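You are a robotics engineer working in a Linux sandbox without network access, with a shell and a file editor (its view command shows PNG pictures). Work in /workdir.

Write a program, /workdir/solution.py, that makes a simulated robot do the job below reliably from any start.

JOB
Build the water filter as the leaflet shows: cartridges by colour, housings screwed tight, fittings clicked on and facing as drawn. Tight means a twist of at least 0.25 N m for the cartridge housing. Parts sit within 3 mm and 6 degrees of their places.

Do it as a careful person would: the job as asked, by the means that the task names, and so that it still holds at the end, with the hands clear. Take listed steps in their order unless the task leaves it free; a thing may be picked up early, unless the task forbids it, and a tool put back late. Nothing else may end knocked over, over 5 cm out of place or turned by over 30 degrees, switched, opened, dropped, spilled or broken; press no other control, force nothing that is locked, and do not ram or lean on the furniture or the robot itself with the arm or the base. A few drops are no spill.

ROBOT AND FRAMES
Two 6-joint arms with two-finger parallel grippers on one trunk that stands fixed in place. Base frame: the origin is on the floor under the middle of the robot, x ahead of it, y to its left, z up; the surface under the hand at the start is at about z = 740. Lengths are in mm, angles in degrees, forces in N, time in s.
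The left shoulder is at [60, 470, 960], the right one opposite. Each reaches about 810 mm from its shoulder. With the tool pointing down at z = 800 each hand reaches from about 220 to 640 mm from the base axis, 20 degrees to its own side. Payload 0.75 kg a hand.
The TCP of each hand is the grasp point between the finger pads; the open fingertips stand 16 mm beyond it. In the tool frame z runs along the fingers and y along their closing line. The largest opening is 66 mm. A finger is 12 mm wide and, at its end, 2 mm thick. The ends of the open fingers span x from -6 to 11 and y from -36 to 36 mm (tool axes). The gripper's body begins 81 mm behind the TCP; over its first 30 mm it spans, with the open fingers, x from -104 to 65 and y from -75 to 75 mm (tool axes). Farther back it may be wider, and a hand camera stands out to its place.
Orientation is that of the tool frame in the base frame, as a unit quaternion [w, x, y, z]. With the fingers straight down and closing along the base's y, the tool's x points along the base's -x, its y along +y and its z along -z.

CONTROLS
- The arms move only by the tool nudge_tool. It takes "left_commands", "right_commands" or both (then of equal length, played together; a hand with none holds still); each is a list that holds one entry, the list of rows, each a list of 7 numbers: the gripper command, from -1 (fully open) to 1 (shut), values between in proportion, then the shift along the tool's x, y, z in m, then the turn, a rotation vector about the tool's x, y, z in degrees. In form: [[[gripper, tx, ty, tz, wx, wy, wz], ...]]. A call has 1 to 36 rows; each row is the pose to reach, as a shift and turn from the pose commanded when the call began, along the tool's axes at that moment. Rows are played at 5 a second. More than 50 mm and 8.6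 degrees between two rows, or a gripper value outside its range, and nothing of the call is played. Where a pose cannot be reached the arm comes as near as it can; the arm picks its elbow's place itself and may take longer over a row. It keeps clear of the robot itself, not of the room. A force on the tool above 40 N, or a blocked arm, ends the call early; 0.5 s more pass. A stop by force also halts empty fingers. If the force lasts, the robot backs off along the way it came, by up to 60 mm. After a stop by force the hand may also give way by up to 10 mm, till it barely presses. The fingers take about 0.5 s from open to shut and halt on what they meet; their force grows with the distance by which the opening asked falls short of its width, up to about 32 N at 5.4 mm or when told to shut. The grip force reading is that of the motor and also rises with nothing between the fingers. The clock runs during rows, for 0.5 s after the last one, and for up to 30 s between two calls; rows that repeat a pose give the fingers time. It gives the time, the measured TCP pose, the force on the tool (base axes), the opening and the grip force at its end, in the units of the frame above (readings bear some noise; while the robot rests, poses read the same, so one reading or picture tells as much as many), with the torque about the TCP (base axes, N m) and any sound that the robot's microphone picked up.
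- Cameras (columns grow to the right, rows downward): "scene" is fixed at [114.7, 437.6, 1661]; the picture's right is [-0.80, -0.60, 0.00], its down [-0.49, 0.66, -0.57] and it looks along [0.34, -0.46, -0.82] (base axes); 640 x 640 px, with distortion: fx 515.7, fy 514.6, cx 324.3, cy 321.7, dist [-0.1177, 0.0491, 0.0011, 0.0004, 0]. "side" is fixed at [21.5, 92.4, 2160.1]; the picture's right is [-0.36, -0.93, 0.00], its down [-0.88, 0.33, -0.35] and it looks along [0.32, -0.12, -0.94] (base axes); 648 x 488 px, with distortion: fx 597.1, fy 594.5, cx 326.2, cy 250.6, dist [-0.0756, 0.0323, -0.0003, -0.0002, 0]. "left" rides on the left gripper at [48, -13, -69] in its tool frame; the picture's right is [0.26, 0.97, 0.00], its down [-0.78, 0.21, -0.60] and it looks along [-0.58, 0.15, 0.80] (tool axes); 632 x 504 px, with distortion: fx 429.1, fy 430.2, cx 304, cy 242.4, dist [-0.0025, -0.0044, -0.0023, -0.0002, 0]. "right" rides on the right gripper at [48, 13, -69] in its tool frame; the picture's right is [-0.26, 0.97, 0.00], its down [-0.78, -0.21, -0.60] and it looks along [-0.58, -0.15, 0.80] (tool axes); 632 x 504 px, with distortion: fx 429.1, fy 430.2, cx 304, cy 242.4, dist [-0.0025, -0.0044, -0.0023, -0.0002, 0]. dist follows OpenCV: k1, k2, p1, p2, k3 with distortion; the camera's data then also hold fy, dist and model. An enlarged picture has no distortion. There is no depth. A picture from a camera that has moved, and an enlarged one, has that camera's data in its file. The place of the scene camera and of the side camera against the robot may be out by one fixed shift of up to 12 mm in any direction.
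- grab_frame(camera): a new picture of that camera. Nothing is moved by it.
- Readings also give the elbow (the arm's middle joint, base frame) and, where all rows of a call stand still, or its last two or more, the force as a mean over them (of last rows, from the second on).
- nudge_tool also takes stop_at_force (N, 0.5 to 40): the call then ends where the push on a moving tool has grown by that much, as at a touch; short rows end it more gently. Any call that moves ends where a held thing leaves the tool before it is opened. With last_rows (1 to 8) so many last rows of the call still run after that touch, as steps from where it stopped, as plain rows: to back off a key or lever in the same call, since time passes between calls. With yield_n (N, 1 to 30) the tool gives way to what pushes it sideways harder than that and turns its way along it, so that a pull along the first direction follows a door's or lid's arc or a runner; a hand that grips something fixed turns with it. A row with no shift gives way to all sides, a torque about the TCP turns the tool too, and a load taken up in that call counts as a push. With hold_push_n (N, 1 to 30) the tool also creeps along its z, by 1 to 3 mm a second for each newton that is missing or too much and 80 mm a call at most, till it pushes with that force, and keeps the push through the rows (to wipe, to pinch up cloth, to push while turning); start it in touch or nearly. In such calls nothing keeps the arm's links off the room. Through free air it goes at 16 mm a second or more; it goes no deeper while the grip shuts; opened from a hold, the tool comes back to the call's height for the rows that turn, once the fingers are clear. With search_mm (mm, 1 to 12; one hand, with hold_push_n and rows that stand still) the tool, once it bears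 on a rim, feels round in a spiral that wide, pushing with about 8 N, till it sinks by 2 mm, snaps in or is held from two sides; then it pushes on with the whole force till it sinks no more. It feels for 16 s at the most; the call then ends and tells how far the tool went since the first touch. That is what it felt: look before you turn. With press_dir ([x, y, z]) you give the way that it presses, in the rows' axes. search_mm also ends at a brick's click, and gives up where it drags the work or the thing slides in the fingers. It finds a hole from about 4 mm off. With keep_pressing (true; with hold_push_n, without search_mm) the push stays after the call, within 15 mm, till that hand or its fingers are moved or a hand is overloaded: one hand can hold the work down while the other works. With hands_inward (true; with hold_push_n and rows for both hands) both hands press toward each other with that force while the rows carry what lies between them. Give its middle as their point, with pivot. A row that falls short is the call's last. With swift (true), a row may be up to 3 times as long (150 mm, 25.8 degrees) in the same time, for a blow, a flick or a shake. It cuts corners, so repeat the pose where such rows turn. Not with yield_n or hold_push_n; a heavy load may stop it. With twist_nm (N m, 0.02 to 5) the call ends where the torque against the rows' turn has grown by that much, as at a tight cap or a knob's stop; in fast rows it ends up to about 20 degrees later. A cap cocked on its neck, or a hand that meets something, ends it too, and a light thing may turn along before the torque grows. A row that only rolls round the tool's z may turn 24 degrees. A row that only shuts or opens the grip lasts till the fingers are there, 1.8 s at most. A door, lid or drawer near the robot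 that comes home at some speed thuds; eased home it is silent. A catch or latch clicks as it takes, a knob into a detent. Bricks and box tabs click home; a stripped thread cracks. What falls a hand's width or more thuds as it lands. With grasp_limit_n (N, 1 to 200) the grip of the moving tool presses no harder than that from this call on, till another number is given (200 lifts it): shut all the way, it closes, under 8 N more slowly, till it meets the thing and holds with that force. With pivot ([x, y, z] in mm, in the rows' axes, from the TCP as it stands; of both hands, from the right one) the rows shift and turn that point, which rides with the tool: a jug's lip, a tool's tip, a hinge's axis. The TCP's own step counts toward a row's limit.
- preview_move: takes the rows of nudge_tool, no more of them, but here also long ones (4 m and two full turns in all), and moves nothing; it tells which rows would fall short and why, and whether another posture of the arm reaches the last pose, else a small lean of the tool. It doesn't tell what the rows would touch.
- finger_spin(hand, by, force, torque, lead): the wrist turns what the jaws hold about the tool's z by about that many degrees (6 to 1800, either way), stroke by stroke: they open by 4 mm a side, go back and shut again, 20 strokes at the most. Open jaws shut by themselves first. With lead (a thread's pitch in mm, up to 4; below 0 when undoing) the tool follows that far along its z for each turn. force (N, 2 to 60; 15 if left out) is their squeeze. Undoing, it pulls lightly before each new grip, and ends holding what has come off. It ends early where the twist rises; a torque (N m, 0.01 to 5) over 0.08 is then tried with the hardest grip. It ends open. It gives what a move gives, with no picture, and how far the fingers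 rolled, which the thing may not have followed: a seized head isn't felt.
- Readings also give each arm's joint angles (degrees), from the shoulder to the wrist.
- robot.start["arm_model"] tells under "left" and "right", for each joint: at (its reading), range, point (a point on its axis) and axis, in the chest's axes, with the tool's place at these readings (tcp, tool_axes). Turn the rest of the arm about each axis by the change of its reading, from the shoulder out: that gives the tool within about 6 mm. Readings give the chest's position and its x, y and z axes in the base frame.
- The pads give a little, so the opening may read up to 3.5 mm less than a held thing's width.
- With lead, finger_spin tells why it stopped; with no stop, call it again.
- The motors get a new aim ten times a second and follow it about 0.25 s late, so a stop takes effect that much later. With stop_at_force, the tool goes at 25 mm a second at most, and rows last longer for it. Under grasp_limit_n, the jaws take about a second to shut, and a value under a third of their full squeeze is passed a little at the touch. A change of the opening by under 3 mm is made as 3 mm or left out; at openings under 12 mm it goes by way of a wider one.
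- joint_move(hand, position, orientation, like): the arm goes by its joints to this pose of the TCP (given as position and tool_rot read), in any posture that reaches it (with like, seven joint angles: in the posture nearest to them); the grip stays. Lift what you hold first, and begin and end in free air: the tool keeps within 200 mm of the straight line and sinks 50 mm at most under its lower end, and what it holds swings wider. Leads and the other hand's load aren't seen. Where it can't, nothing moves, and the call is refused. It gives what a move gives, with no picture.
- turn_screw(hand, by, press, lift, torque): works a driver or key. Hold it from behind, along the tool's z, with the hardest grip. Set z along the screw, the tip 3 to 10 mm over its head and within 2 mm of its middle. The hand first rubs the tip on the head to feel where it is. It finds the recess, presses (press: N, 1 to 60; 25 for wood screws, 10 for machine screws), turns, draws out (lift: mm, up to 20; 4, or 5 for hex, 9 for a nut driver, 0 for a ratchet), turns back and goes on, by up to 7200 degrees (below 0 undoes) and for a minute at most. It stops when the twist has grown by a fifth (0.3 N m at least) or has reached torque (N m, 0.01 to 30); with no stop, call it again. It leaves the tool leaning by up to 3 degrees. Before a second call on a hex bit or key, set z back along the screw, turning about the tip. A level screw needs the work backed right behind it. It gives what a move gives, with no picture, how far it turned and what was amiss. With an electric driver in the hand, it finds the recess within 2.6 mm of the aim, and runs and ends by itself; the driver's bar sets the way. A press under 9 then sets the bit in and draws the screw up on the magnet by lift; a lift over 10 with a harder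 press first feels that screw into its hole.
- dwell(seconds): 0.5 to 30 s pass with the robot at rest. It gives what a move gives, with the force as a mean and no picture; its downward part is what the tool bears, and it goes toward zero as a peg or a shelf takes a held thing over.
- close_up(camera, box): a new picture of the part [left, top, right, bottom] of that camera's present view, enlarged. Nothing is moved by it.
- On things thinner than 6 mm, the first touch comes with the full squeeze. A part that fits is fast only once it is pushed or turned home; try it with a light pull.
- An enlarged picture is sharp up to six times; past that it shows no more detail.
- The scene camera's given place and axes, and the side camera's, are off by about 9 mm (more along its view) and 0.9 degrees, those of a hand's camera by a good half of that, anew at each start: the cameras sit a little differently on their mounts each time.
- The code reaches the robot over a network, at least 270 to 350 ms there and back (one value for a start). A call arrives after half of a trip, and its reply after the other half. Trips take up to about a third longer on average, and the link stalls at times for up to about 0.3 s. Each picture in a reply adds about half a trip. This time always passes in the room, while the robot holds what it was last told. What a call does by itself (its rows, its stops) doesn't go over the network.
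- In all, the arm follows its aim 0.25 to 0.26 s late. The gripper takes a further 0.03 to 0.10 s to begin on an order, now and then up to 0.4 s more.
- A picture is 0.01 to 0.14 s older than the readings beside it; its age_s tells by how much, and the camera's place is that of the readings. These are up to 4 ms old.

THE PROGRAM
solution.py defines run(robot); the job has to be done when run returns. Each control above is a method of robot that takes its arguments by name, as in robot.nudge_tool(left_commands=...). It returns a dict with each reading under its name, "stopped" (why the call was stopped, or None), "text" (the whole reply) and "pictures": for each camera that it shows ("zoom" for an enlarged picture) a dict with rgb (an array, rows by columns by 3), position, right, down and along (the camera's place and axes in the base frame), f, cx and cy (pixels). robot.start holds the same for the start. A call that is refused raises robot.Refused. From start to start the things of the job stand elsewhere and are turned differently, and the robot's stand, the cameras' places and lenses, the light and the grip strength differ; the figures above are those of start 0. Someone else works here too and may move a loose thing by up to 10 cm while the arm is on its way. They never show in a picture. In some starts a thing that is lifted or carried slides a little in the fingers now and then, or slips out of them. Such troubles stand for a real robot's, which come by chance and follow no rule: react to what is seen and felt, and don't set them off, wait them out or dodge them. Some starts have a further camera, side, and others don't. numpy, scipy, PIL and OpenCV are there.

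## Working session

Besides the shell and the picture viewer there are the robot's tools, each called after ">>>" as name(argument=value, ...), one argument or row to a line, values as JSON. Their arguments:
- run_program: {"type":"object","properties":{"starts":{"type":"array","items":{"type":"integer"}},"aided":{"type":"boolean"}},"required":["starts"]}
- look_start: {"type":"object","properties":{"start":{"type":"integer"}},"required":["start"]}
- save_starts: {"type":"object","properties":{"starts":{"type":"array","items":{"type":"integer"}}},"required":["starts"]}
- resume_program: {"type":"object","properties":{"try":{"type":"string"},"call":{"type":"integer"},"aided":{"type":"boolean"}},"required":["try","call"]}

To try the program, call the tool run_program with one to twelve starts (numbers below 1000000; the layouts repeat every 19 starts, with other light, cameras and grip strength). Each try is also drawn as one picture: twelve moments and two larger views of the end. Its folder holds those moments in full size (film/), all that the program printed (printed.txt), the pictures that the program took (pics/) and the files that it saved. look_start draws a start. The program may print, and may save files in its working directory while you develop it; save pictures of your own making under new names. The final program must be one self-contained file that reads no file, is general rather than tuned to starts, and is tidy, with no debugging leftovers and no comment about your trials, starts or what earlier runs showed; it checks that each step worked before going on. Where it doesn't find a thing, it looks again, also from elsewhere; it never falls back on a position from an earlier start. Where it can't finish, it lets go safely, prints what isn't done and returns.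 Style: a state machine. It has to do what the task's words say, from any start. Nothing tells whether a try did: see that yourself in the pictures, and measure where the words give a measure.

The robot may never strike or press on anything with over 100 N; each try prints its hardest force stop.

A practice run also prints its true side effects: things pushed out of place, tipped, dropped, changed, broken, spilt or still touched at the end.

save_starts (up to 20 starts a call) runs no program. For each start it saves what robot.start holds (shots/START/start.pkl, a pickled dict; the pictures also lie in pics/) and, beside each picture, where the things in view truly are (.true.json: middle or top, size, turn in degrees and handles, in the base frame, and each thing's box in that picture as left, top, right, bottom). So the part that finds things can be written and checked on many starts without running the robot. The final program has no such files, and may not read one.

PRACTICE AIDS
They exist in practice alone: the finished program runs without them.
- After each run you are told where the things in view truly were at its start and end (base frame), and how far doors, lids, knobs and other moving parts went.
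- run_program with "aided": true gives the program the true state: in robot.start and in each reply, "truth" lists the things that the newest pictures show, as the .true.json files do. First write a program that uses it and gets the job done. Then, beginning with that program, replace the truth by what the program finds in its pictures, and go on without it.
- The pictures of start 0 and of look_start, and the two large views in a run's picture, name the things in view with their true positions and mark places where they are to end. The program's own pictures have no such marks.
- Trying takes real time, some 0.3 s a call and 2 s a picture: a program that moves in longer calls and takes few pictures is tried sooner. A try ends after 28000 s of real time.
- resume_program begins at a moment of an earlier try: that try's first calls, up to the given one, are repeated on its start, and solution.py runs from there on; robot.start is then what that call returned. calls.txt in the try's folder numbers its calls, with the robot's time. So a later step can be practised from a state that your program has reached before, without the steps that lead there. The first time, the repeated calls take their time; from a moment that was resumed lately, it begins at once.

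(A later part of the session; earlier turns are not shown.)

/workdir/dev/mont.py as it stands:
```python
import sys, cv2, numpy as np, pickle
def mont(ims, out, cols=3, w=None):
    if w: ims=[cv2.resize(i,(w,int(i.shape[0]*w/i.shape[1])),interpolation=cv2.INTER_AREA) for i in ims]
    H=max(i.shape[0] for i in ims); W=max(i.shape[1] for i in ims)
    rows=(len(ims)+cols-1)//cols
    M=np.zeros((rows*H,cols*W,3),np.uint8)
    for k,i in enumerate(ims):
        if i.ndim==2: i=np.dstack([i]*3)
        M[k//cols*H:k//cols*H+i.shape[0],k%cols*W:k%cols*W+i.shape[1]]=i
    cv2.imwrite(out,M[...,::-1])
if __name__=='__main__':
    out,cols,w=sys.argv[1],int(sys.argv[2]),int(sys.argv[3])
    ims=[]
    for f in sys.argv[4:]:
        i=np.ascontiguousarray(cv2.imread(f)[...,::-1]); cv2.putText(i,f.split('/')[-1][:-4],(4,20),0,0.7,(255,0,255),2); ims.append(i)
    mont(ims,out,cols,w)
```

>>> run_program(
  starts=[32,33,34,35,36,37,38,43,46,47],
  aided=true,
)

```text
start 32: the program ran to its end; ended at 175 s after 70 calls; force stops 0; side effects: none; picture: runs/022_start32/film.png
truly, at the start (base frame, mm): water filter base middle [509.0, 66.0, 770.0], turned -81.0 degrees; housing seal middle [503.0, 486.0, 766.0], turned -86.0 degrees; sediment cartridge middle [335.0, 238.0, 782.0], turned 15.0 degrees; cartridge plug middle [307.0, 290.0, 750.0], turned 77.0 degrees; housing seal middle [508.0, 418.0, 766.0], turned -86.0 degrees; carbon cartridge middle [295.0, 139.0, 782.0], turned 33.0 degrees; cartridge plug middle [700.0, 322.0, 750.0], turned 70.0 degrees; housing seal middle [512.0, 350.0, 766.0], turned -86.0 degrees; resin cartridge middle [352.0, 443.0, 782.0], turned 73.0 degrees; cartridge plug middle [376.0, 144.0, 750.0],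 turned 152.0 degrees; inlet strainer middle [659.0, 113.0, 751.0], turned -63.0 degrees; chrome collar middle [535.0, -277.0, 744.0], turned -91.0 degrees; chrome collar middle [280.0, -102.0, 744.0], turned -129.0 degrees; cartridge housing middle [581.0, -179.0, 768.0], turned 3.0 degrees; cartridge housing middle [581.0, -389.0, 768.0], turned 81.0 degrees; cartridge housing middle [453.0, -228.0, 796.0], turned -95.0 degrees
truly, at the end (base frame, mm): water filter base middle [509.0, 66.0, 770.0], turned -81.0 degrees; housing seal middle [503.0, 486.0, 766.0], turned -86.0 degrees; sediment cartridge middle [335.0, 238.0, 782.0], turned 15.0 degrees; cartridge plug middle [307.0, 290.0, 750.0], turned 77.0 degrees; housing seal middle [508.0, 418.0, 766.0], turned -86.0 degrees; carbon cartridge middle [295.0, 139.0, 782.0], turned 33.0 degrees; cartridge plug middle [700.0, 322.0, 750.0], turned 70.0 degrees; housing seal middle [512.0, 350.0, 766.0], turned -86.0 degrees; resin cartridge middle [352.0, 443.0, 782.0], turned 73.0 degrees; cartridge plug middle [376.0, 144.0, 750.0], turned 152.0 degrees; inlet strainer middle [659.0, 113.0, 751.0], turned -63.0 degrees; chrome collar middle [535.0, -277.0, 744.0], turned -91.0 degrees; chrome collar middle [280.0, -102.0, 744.0], turned -129.0 degrees; cartridge housing middle [581.0, -179.0, 768.0], turned 3.0 degrees; cartridge housing middle [581.0, -389.0, 768.0], turned 81.0 degrees; cartridge housing middle [453.0, -228.0, 796.0], turned -95.0 degrees

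start 33: the program ran to its end; ended at 181 s after 71 calls; force stops 0; side effects: none; picture: runs/022_start33/film.png
truly, at the start (base frame, mm): water filter base middle [490.0, 50.0, 770.0], turned -90.0 degrees; housing seal middle [562.0, 443.0, 766.0], turned -80.0 degrees; sediment cartridge middle [359.0, 231.0, 782.0], turned 21.0 degrees; cartridge plug middle [368.0, 396.0, 750.0], turned 105.0 degrees; housing seal middle [573.0, 376.0, 766.0], turned -80.0 degrees; carbon cartridge middle [321.0, 73.0, 782.0], turned 115.0 degrees; cartridge plug middle [696.0, 451.0, 750.0], turned 18.0 degrees; housing seal middle [585.0, 309.0, 766.0], turned -80.0 degrees; resin cartridge middle [407.0, 292.0, 782.0], turned -163.0 degrees; cartridge plug middle [646.0, 187.0, 750.0], turned 130.0 degrees; inlet strainer middle [307.0, 388.0, 751.0], turned 83.0 degrees; chrome collar middle [314.0, -197.0, 744.0], turned 113.0 degrees; chrome collar middle [595.0, -384.0, 744.0], turned 170.0 degrees; cartridge housing middle [613.0, -151.0, 768.0], turned -23.0 degrees; cartridge housing middle [612.0, -251.0, 768.0], turned -170.0 degrees; cartridge housing middle [420.0, -195.0, 796.0], turned -88.0 degrees
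truly, at the end (base frame, mm): water filter base middle [490.0, 50.0, 770.0], turned -90.0 degrees; housing seal middle [562.0, 443.0, 766.0], turned -80.0 degrees; sediment cartridge middle [359.0, 231.0, 782.0], turned 21.0 degrees; cartridge plug middle [368.0, 396.0, 750.0], turned 105.0 degrees; housing seal middle [573.0, 376.0, 766.0], turned -80.0 degrees; carbon cartridge middle [321.0, 73.0, 782.0], turned 115.0 degrees; cartridge plug middle [696.0, 451.0, 750.0], turned 18.0 degrees; housing seal middle [585.0, 309.0, 766.0], turned -80.0 degrees; resin cartridge middle [407.0, 292.0, 782.0], turned -163.0 degrees; cartridge plug middle [646.0, 187.0, 750.0], turned 130.0 degrees; inlet strainer middle [307.0, 388.0, 751.0], turned 83.0 degrees; chrome collar middle [314.0, -197.0, 744.0], turned 113.0 degrees; chrome collar middle [595.0, -384.0, 744.0], turned 170.0 degrees; cartridge housing middle [613.0, -151.0, 768.0], turned -23.0 degrees; cartridge housing middle [612.0, -251.0, 768.0], turned -170.0 degrees; cartridge housing middle [420.0, -195.0, 796.0], turned -88.0 degrees

start 34: the program ran to its end; ended at 181 s after 71 calls; force stops 0; side effects: none; picture: runs/022_start34/film.png
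truly, at the start (base frame, mm): water filter base middle [560.0, -156.0, 770.0], turned -92.0 degrees; housing seal middle [553.0, 269.0, 766.0], turned -74.0 degrees; sediment cartridge middle [315.0, 54.0, 782.0], turned -129.0 degrees; cartridge plug middle [421.0, -83.0, 750.0], turned -29.0 degrees; housing seal middle [572.0, 203.0, 766.0], turned -74.0 degrees; carbon cartridge middle [355.0, -71.0, 782.0], turned -73.0 degrees; cartridge plug middle [456.0, 46.0, 750.0], turned 101.0 degrees; housing seal middle [590.0, 138.0, 766.0], turned -74.0 degrees; resin cartridge middle [392.0, 105.0, 782.0], turned 63.0 degrees; cartridge plug middle [704.0, 129.0, 750.0], turned -174.0 degrees; inlet strainer middle [444.0, -31.0, 751.0], turned 11.0 degrees; chrome collar middle [685.0, -251.0, 744.0], turned 81.0 degrees; chrome collar middle [318.0, -356.0, 744.0], turned -52.0 degrees; cartridge housing middle [595.0, -394.0, 796.0], turned -89.0 degrees; cartridge housing middle [672.0, -521.0, 768.0], turned 57.0 degrees; cartridge housing middle [511.0, -394.0, 796.0], turned -95.0 degrees
truly, at the end (base frame, mm): water filter base middle [560.0, -156.0, 770.0], turned -92.0 degrees; housing seal middle [553.0, 269.0, 766.0], turned -74.0 degrees; sediment cartridge middle [315.0, 54.0, 782.0], turned -129.0 degrees; cartridge plug middle [421.0, -83.0, 750.0], turned -29.0 degrees; housing seal middle [572.0, 203.0, 766.0], turned -74.0 degrees; carbon cartridge middle [355.0, -71.0, 782.0], turned -73.0 degrees; cartridge plug middle [456.0, 46.0, 750.0], turned 101.0 degrees; housing seal middle [590.0, 138.0, 766.0], turned -74.0 degrees; resin cartridge middle [392.0, 105.0, 782.0], turned 63.0 degrees; cartridge plug middle [704.0, 129.0,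 750.0], turned -174.0 degrees; inlet strainer middle [444.0, -31.0, 751.0], turned 11.0 degrees; chrome collar middle [685.0, -251.0, 744.0], turned 81.0 degrees; chrome collar middle [318.0, -356.0, 744.0], turned -52.0 degrees; cartridge housing middle [595.0, -394.0, 796.0], turned -89.0 degrees; cartridge housing middle [672.0, -521.0, 768.0], turned 57.0 degrees; cartridge housing middle [511.0, -394.0, 796.0], turned -95.0 degrees

start 35: the program ran to its end; ended at 170 s after 70 calls; force stops 0; side effects: none; picture: runs/022_start35/film.png
truly, at the start (base frame, mm): water filter base middle [490.0, -100.0, 770.0], turned -90.0 degrees; housing seal middle [536.0, 280.0, 766.0], turned -91.0 degrees; sediment cartridge middle [366.0, 156.0, 782.0], turned 92.0 degrees; cartridge plug middle [307.0, 238.0, 750.0], turned -126.0 degrees; housing seal middle [535.0, 212.0, 766.0], turned -91.0 degrees; carbon cartridge middle [376.0, -46.0, 782.0], turned -149.0 degrees; cartridge plug middle [408.0, 410.0, 750.0], turned 52.0 degrees; housing seal middle [533.0, 144.0, 766.0], turned -91.0 degrees; resin cartridge middle [396.0, 61.0, 782.0], turned -102.0 degrees; cartridge plug middle [613.0, 15.0, 750.0], turned -75.0 degrees; inlet strainer middle [439.0, 356.0, 751.0], turned 100.0 degrees; chrome collar middle [628.0, -187.0, 744.0], turned 171.0 degrees; chrome collar middle [352.0, -189.0, 744.0], turned -145.0 degrees; cartridge housing middle [566.0, -333.0, 768.0], turned -118.0 degrees; cartridge housing middle [588.0, -565.0, 768.0], turned -52.0 degrees; cartridge housing middle [362.0, -273.0, 796.0], turned -107.0 degrees
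truly, at the end (base frame, mm): water filter base middle [490.0, -100.0, 770.0], turned -90.0 degrees; housing seal middle [536.0, 280.0, 766.0], turned -91.0 degrees; sediment cartridge middle [366.0, 156.0, 782.0], turned 92.0 degrees; cartridge plug middle [307.0, 238.0, 750.0], turned -126.0 degrees; housing seal middle [535.0, 212.0, 766.0], turned -91.0 degrees; carbon cartridge middle [376.0, -46.0, 782.0], turned -149.0 degrees; cartridge plug middle [408.0, 410.0, 750.0], turned 52.0 degrees; housing seal middle [533.0, 144.0, 766.0], turned -91.0 degrees; resin cartridge middle [396.0, 61.0, 782.0], turned -102.0 degrees; cartridge plug middle [613.0, 15.0, 750.0], turned -75.0 degrees; inlet strainer middle [439.0, 356.0, 751.0], turned 100.0 degrees; chrome collar middle [628.0, -187.0, 744.0], turned 171.0 degrees; chrome collar middle [352.0, -189.0, 744.0], turned -145.0 degrees; cartridge housing middle [566.0, -333.0, 768.0], turned -118.0 degrees; cartridge housing middle [588.0, -565.0, 768.0], turned -52.0 degrees; cartridge housing middle [362.0, -273.0, 796.0], turned -107.0 degrees

start 36: the program ran to its end; ended at 179 s after 71 calls; force stops 0; side effects: none; picture: runs/022_start36/film.png
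truly, at the start (base frame, mm): water filter base middle [540.0, -50.0, 770.0], turned -90.0 degrees; housing seal middle [565.0, 378.0, 766.0], turned -70.0 degrees; sediment cartridge middle [421.0, 204.0, 782.0], turned 172.0 degrees; cartridge plug middle [675.0, 82.0, 750.0], turned -2.0 degrees; housing seal middle [588.0, 314.0, 766.0], turned -70.0 degrees; carbon cartridge middle [440.0, 145.0, 782.0], turned -177.0 degrees; cartridge plug middle [297.0, 148.0, 750.0], turned -57.0 degrees; housing seal middle [611.0, 250.0, 766.0], turned -70.0 degrees; resin cartridge middle [369.0, 334.0, 782.0], turned -133.0 degrees; cartridge plug middle [629.0, 77.0, 750.0], turned -73.0 degrees; inlet strainer middle [451.0, -132.0, 751.0], turned 61.0 degrees; chrome collar middle [441.0, -489.0, 744.0], turned 5.0 degrees; chrome collar middle [435.0, 46.0, 744.0], turned -104.0 degrees; cartridge housing middle [664.0, -285.0, 768.0], turned -108.0 degrees; cartridge housing middle [651.0, -439.0, 768.0], turned 129.0 degrees; cartridge housing middle [530.0, -315.0, 796.0], turned -88.0 degrees
truly, at the end (base frame, mm): water filter base middle [540.0, -50.0, 770.0], turned -90.0 degrees; housing seal middle [565.0, 378.0, 766.0], turned -70.0 degrees; sediment cartridge middle [421.0, 204.0, 782.0], turned 172.0 degrees; cartridge plug middle [675.0, 82.0, 750.0], turned -2.0 degrees; housing seal middle [588.0, 314.0, 766.0], turned -70.0 degrees; carbon cartridge middle [440.0, 145.0, 782.0], turned -177.0 degrees; cartridge plug middle [297.0, 148.0, 750.0], turned -57.0 degrees; housing seal middle [611.0, 250.0, 766.0], turned -70.0 degrees; resin cartridge middle [369.0, 334.0, 782.0], turned -133.0 degrees; cartridge plug middle [629.0, 77.0,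 750.0], turned -73.0 degrees; inlet strainer middle [451.0, -132.0, 751.0], turned 61.0 degrees; chrome collar middle [441.0, -489.0, 744.0], turned 5.0 degrees; chrome collar middle [435.0, 46.0, 744.0], turned -104.0 degrees; cartridge housing middle [664.0, -285.0, 768.0], turned -108.0 degrees; cartridge housing middle [651.0, -439.0, 768.0], turned 129.0 degrees; cartridge housing middle [530.0, -315.0, 796.0], turned -88.0 degrees

start 37: the program ran to its end; ended at 142 s after 74 calls; force stops 0; side effects: none; picture: runs/022_start37/film.png
truly, at the start (base frame, mm): water filter base middle [481.0, 4.0, 770.0], turned -84.0 degrees; housing seal middle [529.0, 389.0, 766.0], turned -90.0 degrees; sediment cartridge middle [293.0, 110.0, 782.0], turned 53.0 degrees; cartridge plug middle [373.0, 48.0, 750.0], turned -120.0 degrees; housing seal middle [529.0, 321.0, 766.0], turned -90.0 degrees; carbon cartridge middle [361.0, 224.0, 782.0], turned -124.0 degrees; cartridge plug middle [299.0, 207.0, 750.0], turned -179.0 degrees; housing seal middle [529.0, 253.0, 766.0], turned -90.0 degrees; resin cartridge middle [379.0, 294.0, 782.0], turned 167.0 degrees; cartridge plug middle [612.0, 282.0, 750.0], turned -63.0 degrees; inlet strainer middle [599.0, 357.0, 748.0], turned -54.0 degrees; chrome collar middle [356.0, -451.0, 744.0], turned 141.0 degrees; chrome collar middle [428.0, -232.0, 744.0], turned 70.0 degrees; cartridge housing middle [624.0, -247.0, 768.0], turned 97.0 degrees; cartridge housing middle [621.0, -435.0, 768.0], turned -159.0 degrees; cartridge housing middle [538.0, -260.0, 796.0], turned -113.0 degrees
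truly, at the end (base frame, mm): water filter base middle [481.0, 4.0, 770.0], turned -84.0 degrees; housing seal middle [529.0, 389.0, 766.0], turned -90.0 degrees; sediment cartridge middle [293.0, 110.0, 782.0], turned 53.0 degrees; cartridge plug middle [373.0, 48.0, 750.0], turned -120.0 degrees; housing seal middle [529.0, 321.0, 766.0], turned -90.0 degrees; carbon cartridge middle [361.0, 224.0, 782.0], turned -124.0 degrees; cartridge plug middle [299.0, 207.0, 750.0], turned -179.0 degrees; housing seal middle [529.0, 253.0, 766.0], turned -90.0 degrees; resin cartridge middle [379.0, 294.0, 782.0], turned 167.0 degrees; cartridge plug middle [612.0, 282.0, 750.0], turned -63.0 degrees; inlet strainer middle [599.0, 357.0, 748.0], turned -54.0 degrees; chrome collar middle [356.0, -451.0, 744.0], turned 141.0 degrees; chrome collar middle [428.0, -232.0, 744.0], turned 70.0 degrees; cartridge housing middle [624.0, -247.0, 768.0], turned 97.0 degrees; cartridge housing middle [621.0, -435.0, 768.0], turned -159.0 degrees; cartridge housing middle [538.0, -260.0, 796.0], turned -113.0 degrees

start 38: the program ran to its end; ended at 170 s after 71 calls; force stops 0; side effects: none; picture: runs/022_start38/film.png
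truly, at the start (base frame, mm): water filter base middle [476.0, -105.0, 770.0], turned -91.0 degrees; housing seal middle [561.0, 290.0, 766.0], turned -90.0 degrees; sediment cartridge middle [367.0, -6.0, 782.0], turned -4.0 degrees; cartridge plug middle [366.0, 389.0, 750.0], turned 34.0 degrees; housing seal middle [561.0, 222.0, 766.0], turned -90.0 degrees; carbon cartridge middle [280.0, -57.0, 782.0], turned 133.0 degrees; cartridge plug middle [602.0, -50.0, 750.0], turned 104.0 degrees; housing seal middle [560.0, 154.0, 766.0], turned -90.0 degrees; resin cartridge middle [385.0, 201.0, 782.0], turned 116.0 degrees; cartridge plug middle [602.0, 26.0, 750.0], turned 173.0 degrees; inlet strainer middle [632.0, 155.0, 748.0], turned 127.0 degrees; chrome collar middle [351.0, -156.0, 744.0], turned 79.0 degrees; chrome collar middle [752.0, -374.0, 744.0], turned -45.0 degrees; cartridge housing middle [559.0, -374.0, 796.0], turned -98.0 degrees; cartridge housing middle [573.0, -541.0, 768.0], turned -63.0 degrees; cartridge housing middle [444.0, -333.0, 768.0], turned 60.0 degrees
truly, at the end (base frame, mm): water filter base middle [476.0, -105.0, 770.0], turned -91.0 degrees; housing seal middle [561.0, 290.0, 766.0], turned -90.0 degrees; sediment cartridge middle [367.0, -6.0, 782.0], turned -4.0 degrees; cartridge plug middle [366.0, 389.0, 750.0], turned 34.0 degrees; housing seal middle [561.0, 222.0, 766.0], turned -90.0 degrees; carbon cartridge middle [280.0, -57.0, 782.0], turned 133.0 degrees; cartridge plug middle [602.0, -50.0, 750.0], turned 104.0 degrees; housing seal middle [560.0, 154.0, 766.0], turned -90.0 degrees; resin cartridge middle [385.0, 201.0, 782.0], turned 116.0 degrees; cartridge plug middle [602.0, 26.0, 750.0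], turned 173.0 degrees; inlet strainer middle [632.0, 155.0, 748.0], turned 127.0 degrees; chrome collar middle [351.0, -156.0, 744.0], turned 79.0 degrees; chrome collar middle [752.0, -374.0, 744.0], turned -45.0 degrees; cartridge housing middle [559.0, -374.0, 796.0], turned -98.0 degrees; cartridge housing middle [573.0, -541.0, 768.0], turned -63.0 degrees; cartridge housing middle [444.0, -333.0, 768.0], turned 60.0 degrees

start 43: the program ran to its end; ended at 184 s after 72 calls; force stops 0; side effects: none; picture: runs/022_start43/film.png
truly, at the start (base frame, mm): water filter base middle [583.0, -161.0, 770.0], turned 90.0 degrees; housing seal middle [593.0, 284.0, 766.0], turned -75.0 degrees; sediment cartridge middle [320.0, 103.0, 782.0], turned 86.0 degrees; cartridge plug middle [316.0, 166.0, 750.0], turned 147.0 degrees; housing seal middle [611.0, 218.0, 766.0], turned -75.0 degrees; carbon cartridge middle [423.0, 28.0, 782.0], turned -97.0 degrees; cartridge plug middle [414.0, 210.0, 750.0], turned 96.0 degrees; housing seal middle [628.0, 152.0, 766.0], turned -75.0 degrees; resin cartridge middle [302.0, 233.0, 782.0], turned 177.0 degrees; cartridge plug middle [488.0, -103.0, 750.0], turned 169.0 degrees; inlet strainer middle [426.0, -97.0, 751.0], turned -122.0 degrees; chrome collar middle [478.0, -261.0, 744.0], turned 57.0 degrees; chrome collar middle [361.0, -176.0, 744.0], turned -149.0 degrees; cartridge housing middle [691.0, -410.0, 796.0], turned -88.0 degrees; cartridge housing middle [662.0, -533.0, 768.0], turned -150.0 degrees; cartridge housing middle [597.0, -429.0, 796.0], turned -87.0 degrees
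truly, at the end (base frame, mm): water filter base middle [583.0, -161.0, 770.0], turned 90.0 degrees; housing seal middle [593.0, 284.0, 766.0], turned -75.0 degrees; sediment cartridge middle [320.0, 103.0, 782.0], turned 86.0 degrees; cartridge plug middle [316.0, 166.0, 750.0], turned 147.0 degrees; housing seal middle [611.0, 218.0, 766.0], turned -75.0 degrees; carbon cartridge middle [423.0, 28.0, 782.0], turned -97.0 degrees; cartridge plug middle [414.0, 210.0, 750.0], turned 96.0 degrees; housing seal middle [628.0, 152.0, 766.0], turned -75.0 degrees; resin cartridge middle [302.0, 233.0, 782.0], turned 177.0 degrees; cartridge plug middle [488.0, -103.0, 750.0], turned 169.0 degrees; inlet strainer middle [426.0, -97.0, 751.0], turned -122.0 degrees; chrome collar middle [478.0, -261.0, 744.0], turned 57.0 degrees; chrome collar middle [361.0, -176.0, 744.0], turned -149.0 degrees; cartridge housing middle [691.0, -410.0, 796.0], turned -88.0 degrees; cartridge housing middle [662.0, -533.0, 768.0], turned -150.0 degrees; cartridge housing middle [597.0, -429.0, 796.0], turned -87.0 degrees

start 46: the program ran to its end; ended at 168 s after 71 calls; force stops 0; side effects: none; picture: runs/022_start46/film.png
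truly, at the start (base frame, mm): water filter base middle [490.0, 0.0, 770.0], turned -90.0 degrees; housing seal middle [530.0, 400.0, 766.0], turned -87.0 degrees; sediment cartridge middle [283.0, 218.0, 782.0], turned -47.0 degrees; cartridge plug middle [505.0, 475.0, 750.0], turned 99.0 degrees; housing seal middle [533.0, 332.0, 766.0], turned -87.0 degrees; carbon cartridge middle [365.0, 133.0, 782.0], turned 51.0 degrees; cartridge plug middle [359.0, 456.0, 750.0], turned 101.0 degrees; housing seal middle [536.0, 264.0, 766.0], turned -87.0 degrees; resin cartridge middle [392.0, 316.0, 782.0], turned -93.0 degrees; cartridge plug middle [732.0, 392.0, 750.0], turned -20.0 degrees; inlet strainer middle [308.0, 48.0, 751.0], turned 114.0 degrees; chrome collar middle [359.0, 62.0, 744.0], turned 94.0 degrees; chrome collar middle [356.0, -434.0, 744.0], turned -122.0 degrees; cartridge housing middle [564.0, -252.0, 768.0], turned -19.0 degrees; cartridge housing middle [583.0, -398.0, 768.0], turned 106.0 degrees; cartridge housing middle [390.0, -226.0, 796.0], turned -90.0 degrees
truly, at the end (base frame, mm): water filter base middle [490.0, 0.0, 770.0], turned -90.0 degrees; housing seal middle [530.0, 400.0, 766.0], turned -87.0 degrees; sediment cartridge middle [283.0, 218.0, 782.0], turned -47.0 degrees; cartridge plug middle [505.0, 475.0, 750.0], turned 99.0 degrees; housing seal middle [533.0, 332.0, 766.0], turned -87.0 degrees; carbon cartridge middle [365.0, 133.0, 782.0], turned 51.0 degrees; cartridge plug middle [359.0, 456.0, 750.0], turned 101.0 degrees; housing seal middle [536.0, 264.0, 766.0], turned -87.0 degrees; resin cartridge middle [392.0, 316.0, 782.0], turned -93.0 degrees; cartridge plug middle [732.0, 392.0, 750.0],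 turned -20.0 degrees; inlet strainer middle [308.0, 48.0, 751.0], turned 114.0 degrees; chrome collar middle [359.0, 62.0, 744.0], turned 94.0 degrees; chrome collar middle [356.0, -434.0, 744.0], turned -122.0 degrees; cartridge housing middle [564.0, -252.0, 768.0], turned -19.0 degrees; cartridge housing middle [583.0, -398.0, 768.0], turned 106.0 degrees; cartridge housing middle [390.0, -226.0, 796.0], turned -90.0 degrees

start 47: the program ran to its end; ended at 173 s after 71 calls; force stops 0; side effects: none; picture: runs/022_start47/film.png
truly, at the start (base frame, mm): water filter base middle [517.0, -49.0, 770.0], turned -91.0 degrees; housing seal middle [636.0, 367.0, 766.0], turned -104.0 degrees; sediment cartridge middle [333.0, 172.0, 782.0], turned -174.0 degrees; cartridge plug middle [387.0, 141.0, 750.0], turned -124.0 degrees; housing seal middle [619.0, 301.0, 766.0], turned -104.0 degrees; carbon cartridge middle [320.0, -19.0, 782.0], turned -68.0 degrees; cartridge plug middle [613.0, 79.0, 750.0], turned 140.0 degrees; housing seal middle [603.0, 235.0, 766.0], turned -104.0 degrees; resin cartridge middle [449.0, 176.0, 782.0], turned 42.0 degrees; cartridge plug middle [309.0, 77.0, 750.0], turned -149.0 degrees; inlet strainer middle [347.0, 249.0, 751.0], turned -30.0 degrees; chrome collar middle [380.0, -505.0, 744.0], turned 165.0 degrees; chrome collar middle [515.0, -287.0, 744.0], turned -109.0 degrees; cartridge housing middle [641.0, -205.0, 796.0], turned -94.0 degrees; cartridge housing middle [749.0, -331.0, 768.0], turned -50.0 degrees; cartridge housing middle [398.0, -189.0, 796.0], turned -75.0 degrees
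truly, at the end (base frame, mm): water filter base middle [517.0, -49.0, 770.0], turned -91.0 degrees; housing seal middle [636.0, 367.0, 766.0], turned -104.0 degrees; sediment cartridge middle [333.0, 172.0, 782.0], turned -174.0 degrees; cartridge plug middle [387.0, 141.0, 750.0], turned -124.0 degrees; housing seal middle [619.0, 301.0, 766.0], turned -104.0 degrees; carbon cartridge middle [320.0, -19.0, 782.0], turned -68.0 degrees; cartridge plug middle [613.0, 79.0, 750.0], turned 140.0 degrees; housing seal middle [603.0, 235.0, 766.0], turned -104.0 degrees; resin cartridge middle [449.0, 176.0, 782.0], turned 42.0 degrees; cartridge plug middle [309.0, 77.0, 750.0], turned -149.0 degrees; inlet strainer middle [347.0, 249.0, 751.0], turned -30.0 degrees; chrome collar middle [380.0, -505.0, 744.0], turned 165.0 degrees; chrome collar middle [515.0, -287.0, 744.0], turned -109.0 degrees; cartridge housing middle [641.0, -205.0, 796.0], turned -94.0 degrees; cartridge housing middle [749.0, -331.0, 768.0], turned -50.0 degrees; cartridge housing middle [398.0, -189.0, 796.0], turned -75.0 degrees
```

```bash
cd /workdir
ls runs/022_start47/pics | head -8; cat runs/022_start47/pics/003_scene.json | head -c 600; python3 dev/mont.py v/a.png 6 330 $(ls runs/022_start47/pics/*.png | grep -v 000_)
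```

```text
000_left.json
000_left.png
000_right.json
000_right.png
000_scene.json
000_scene.png
000_side.json
000_side.pngcat: runs/022_start47/pics/003_scene.json: No such file or directory
```

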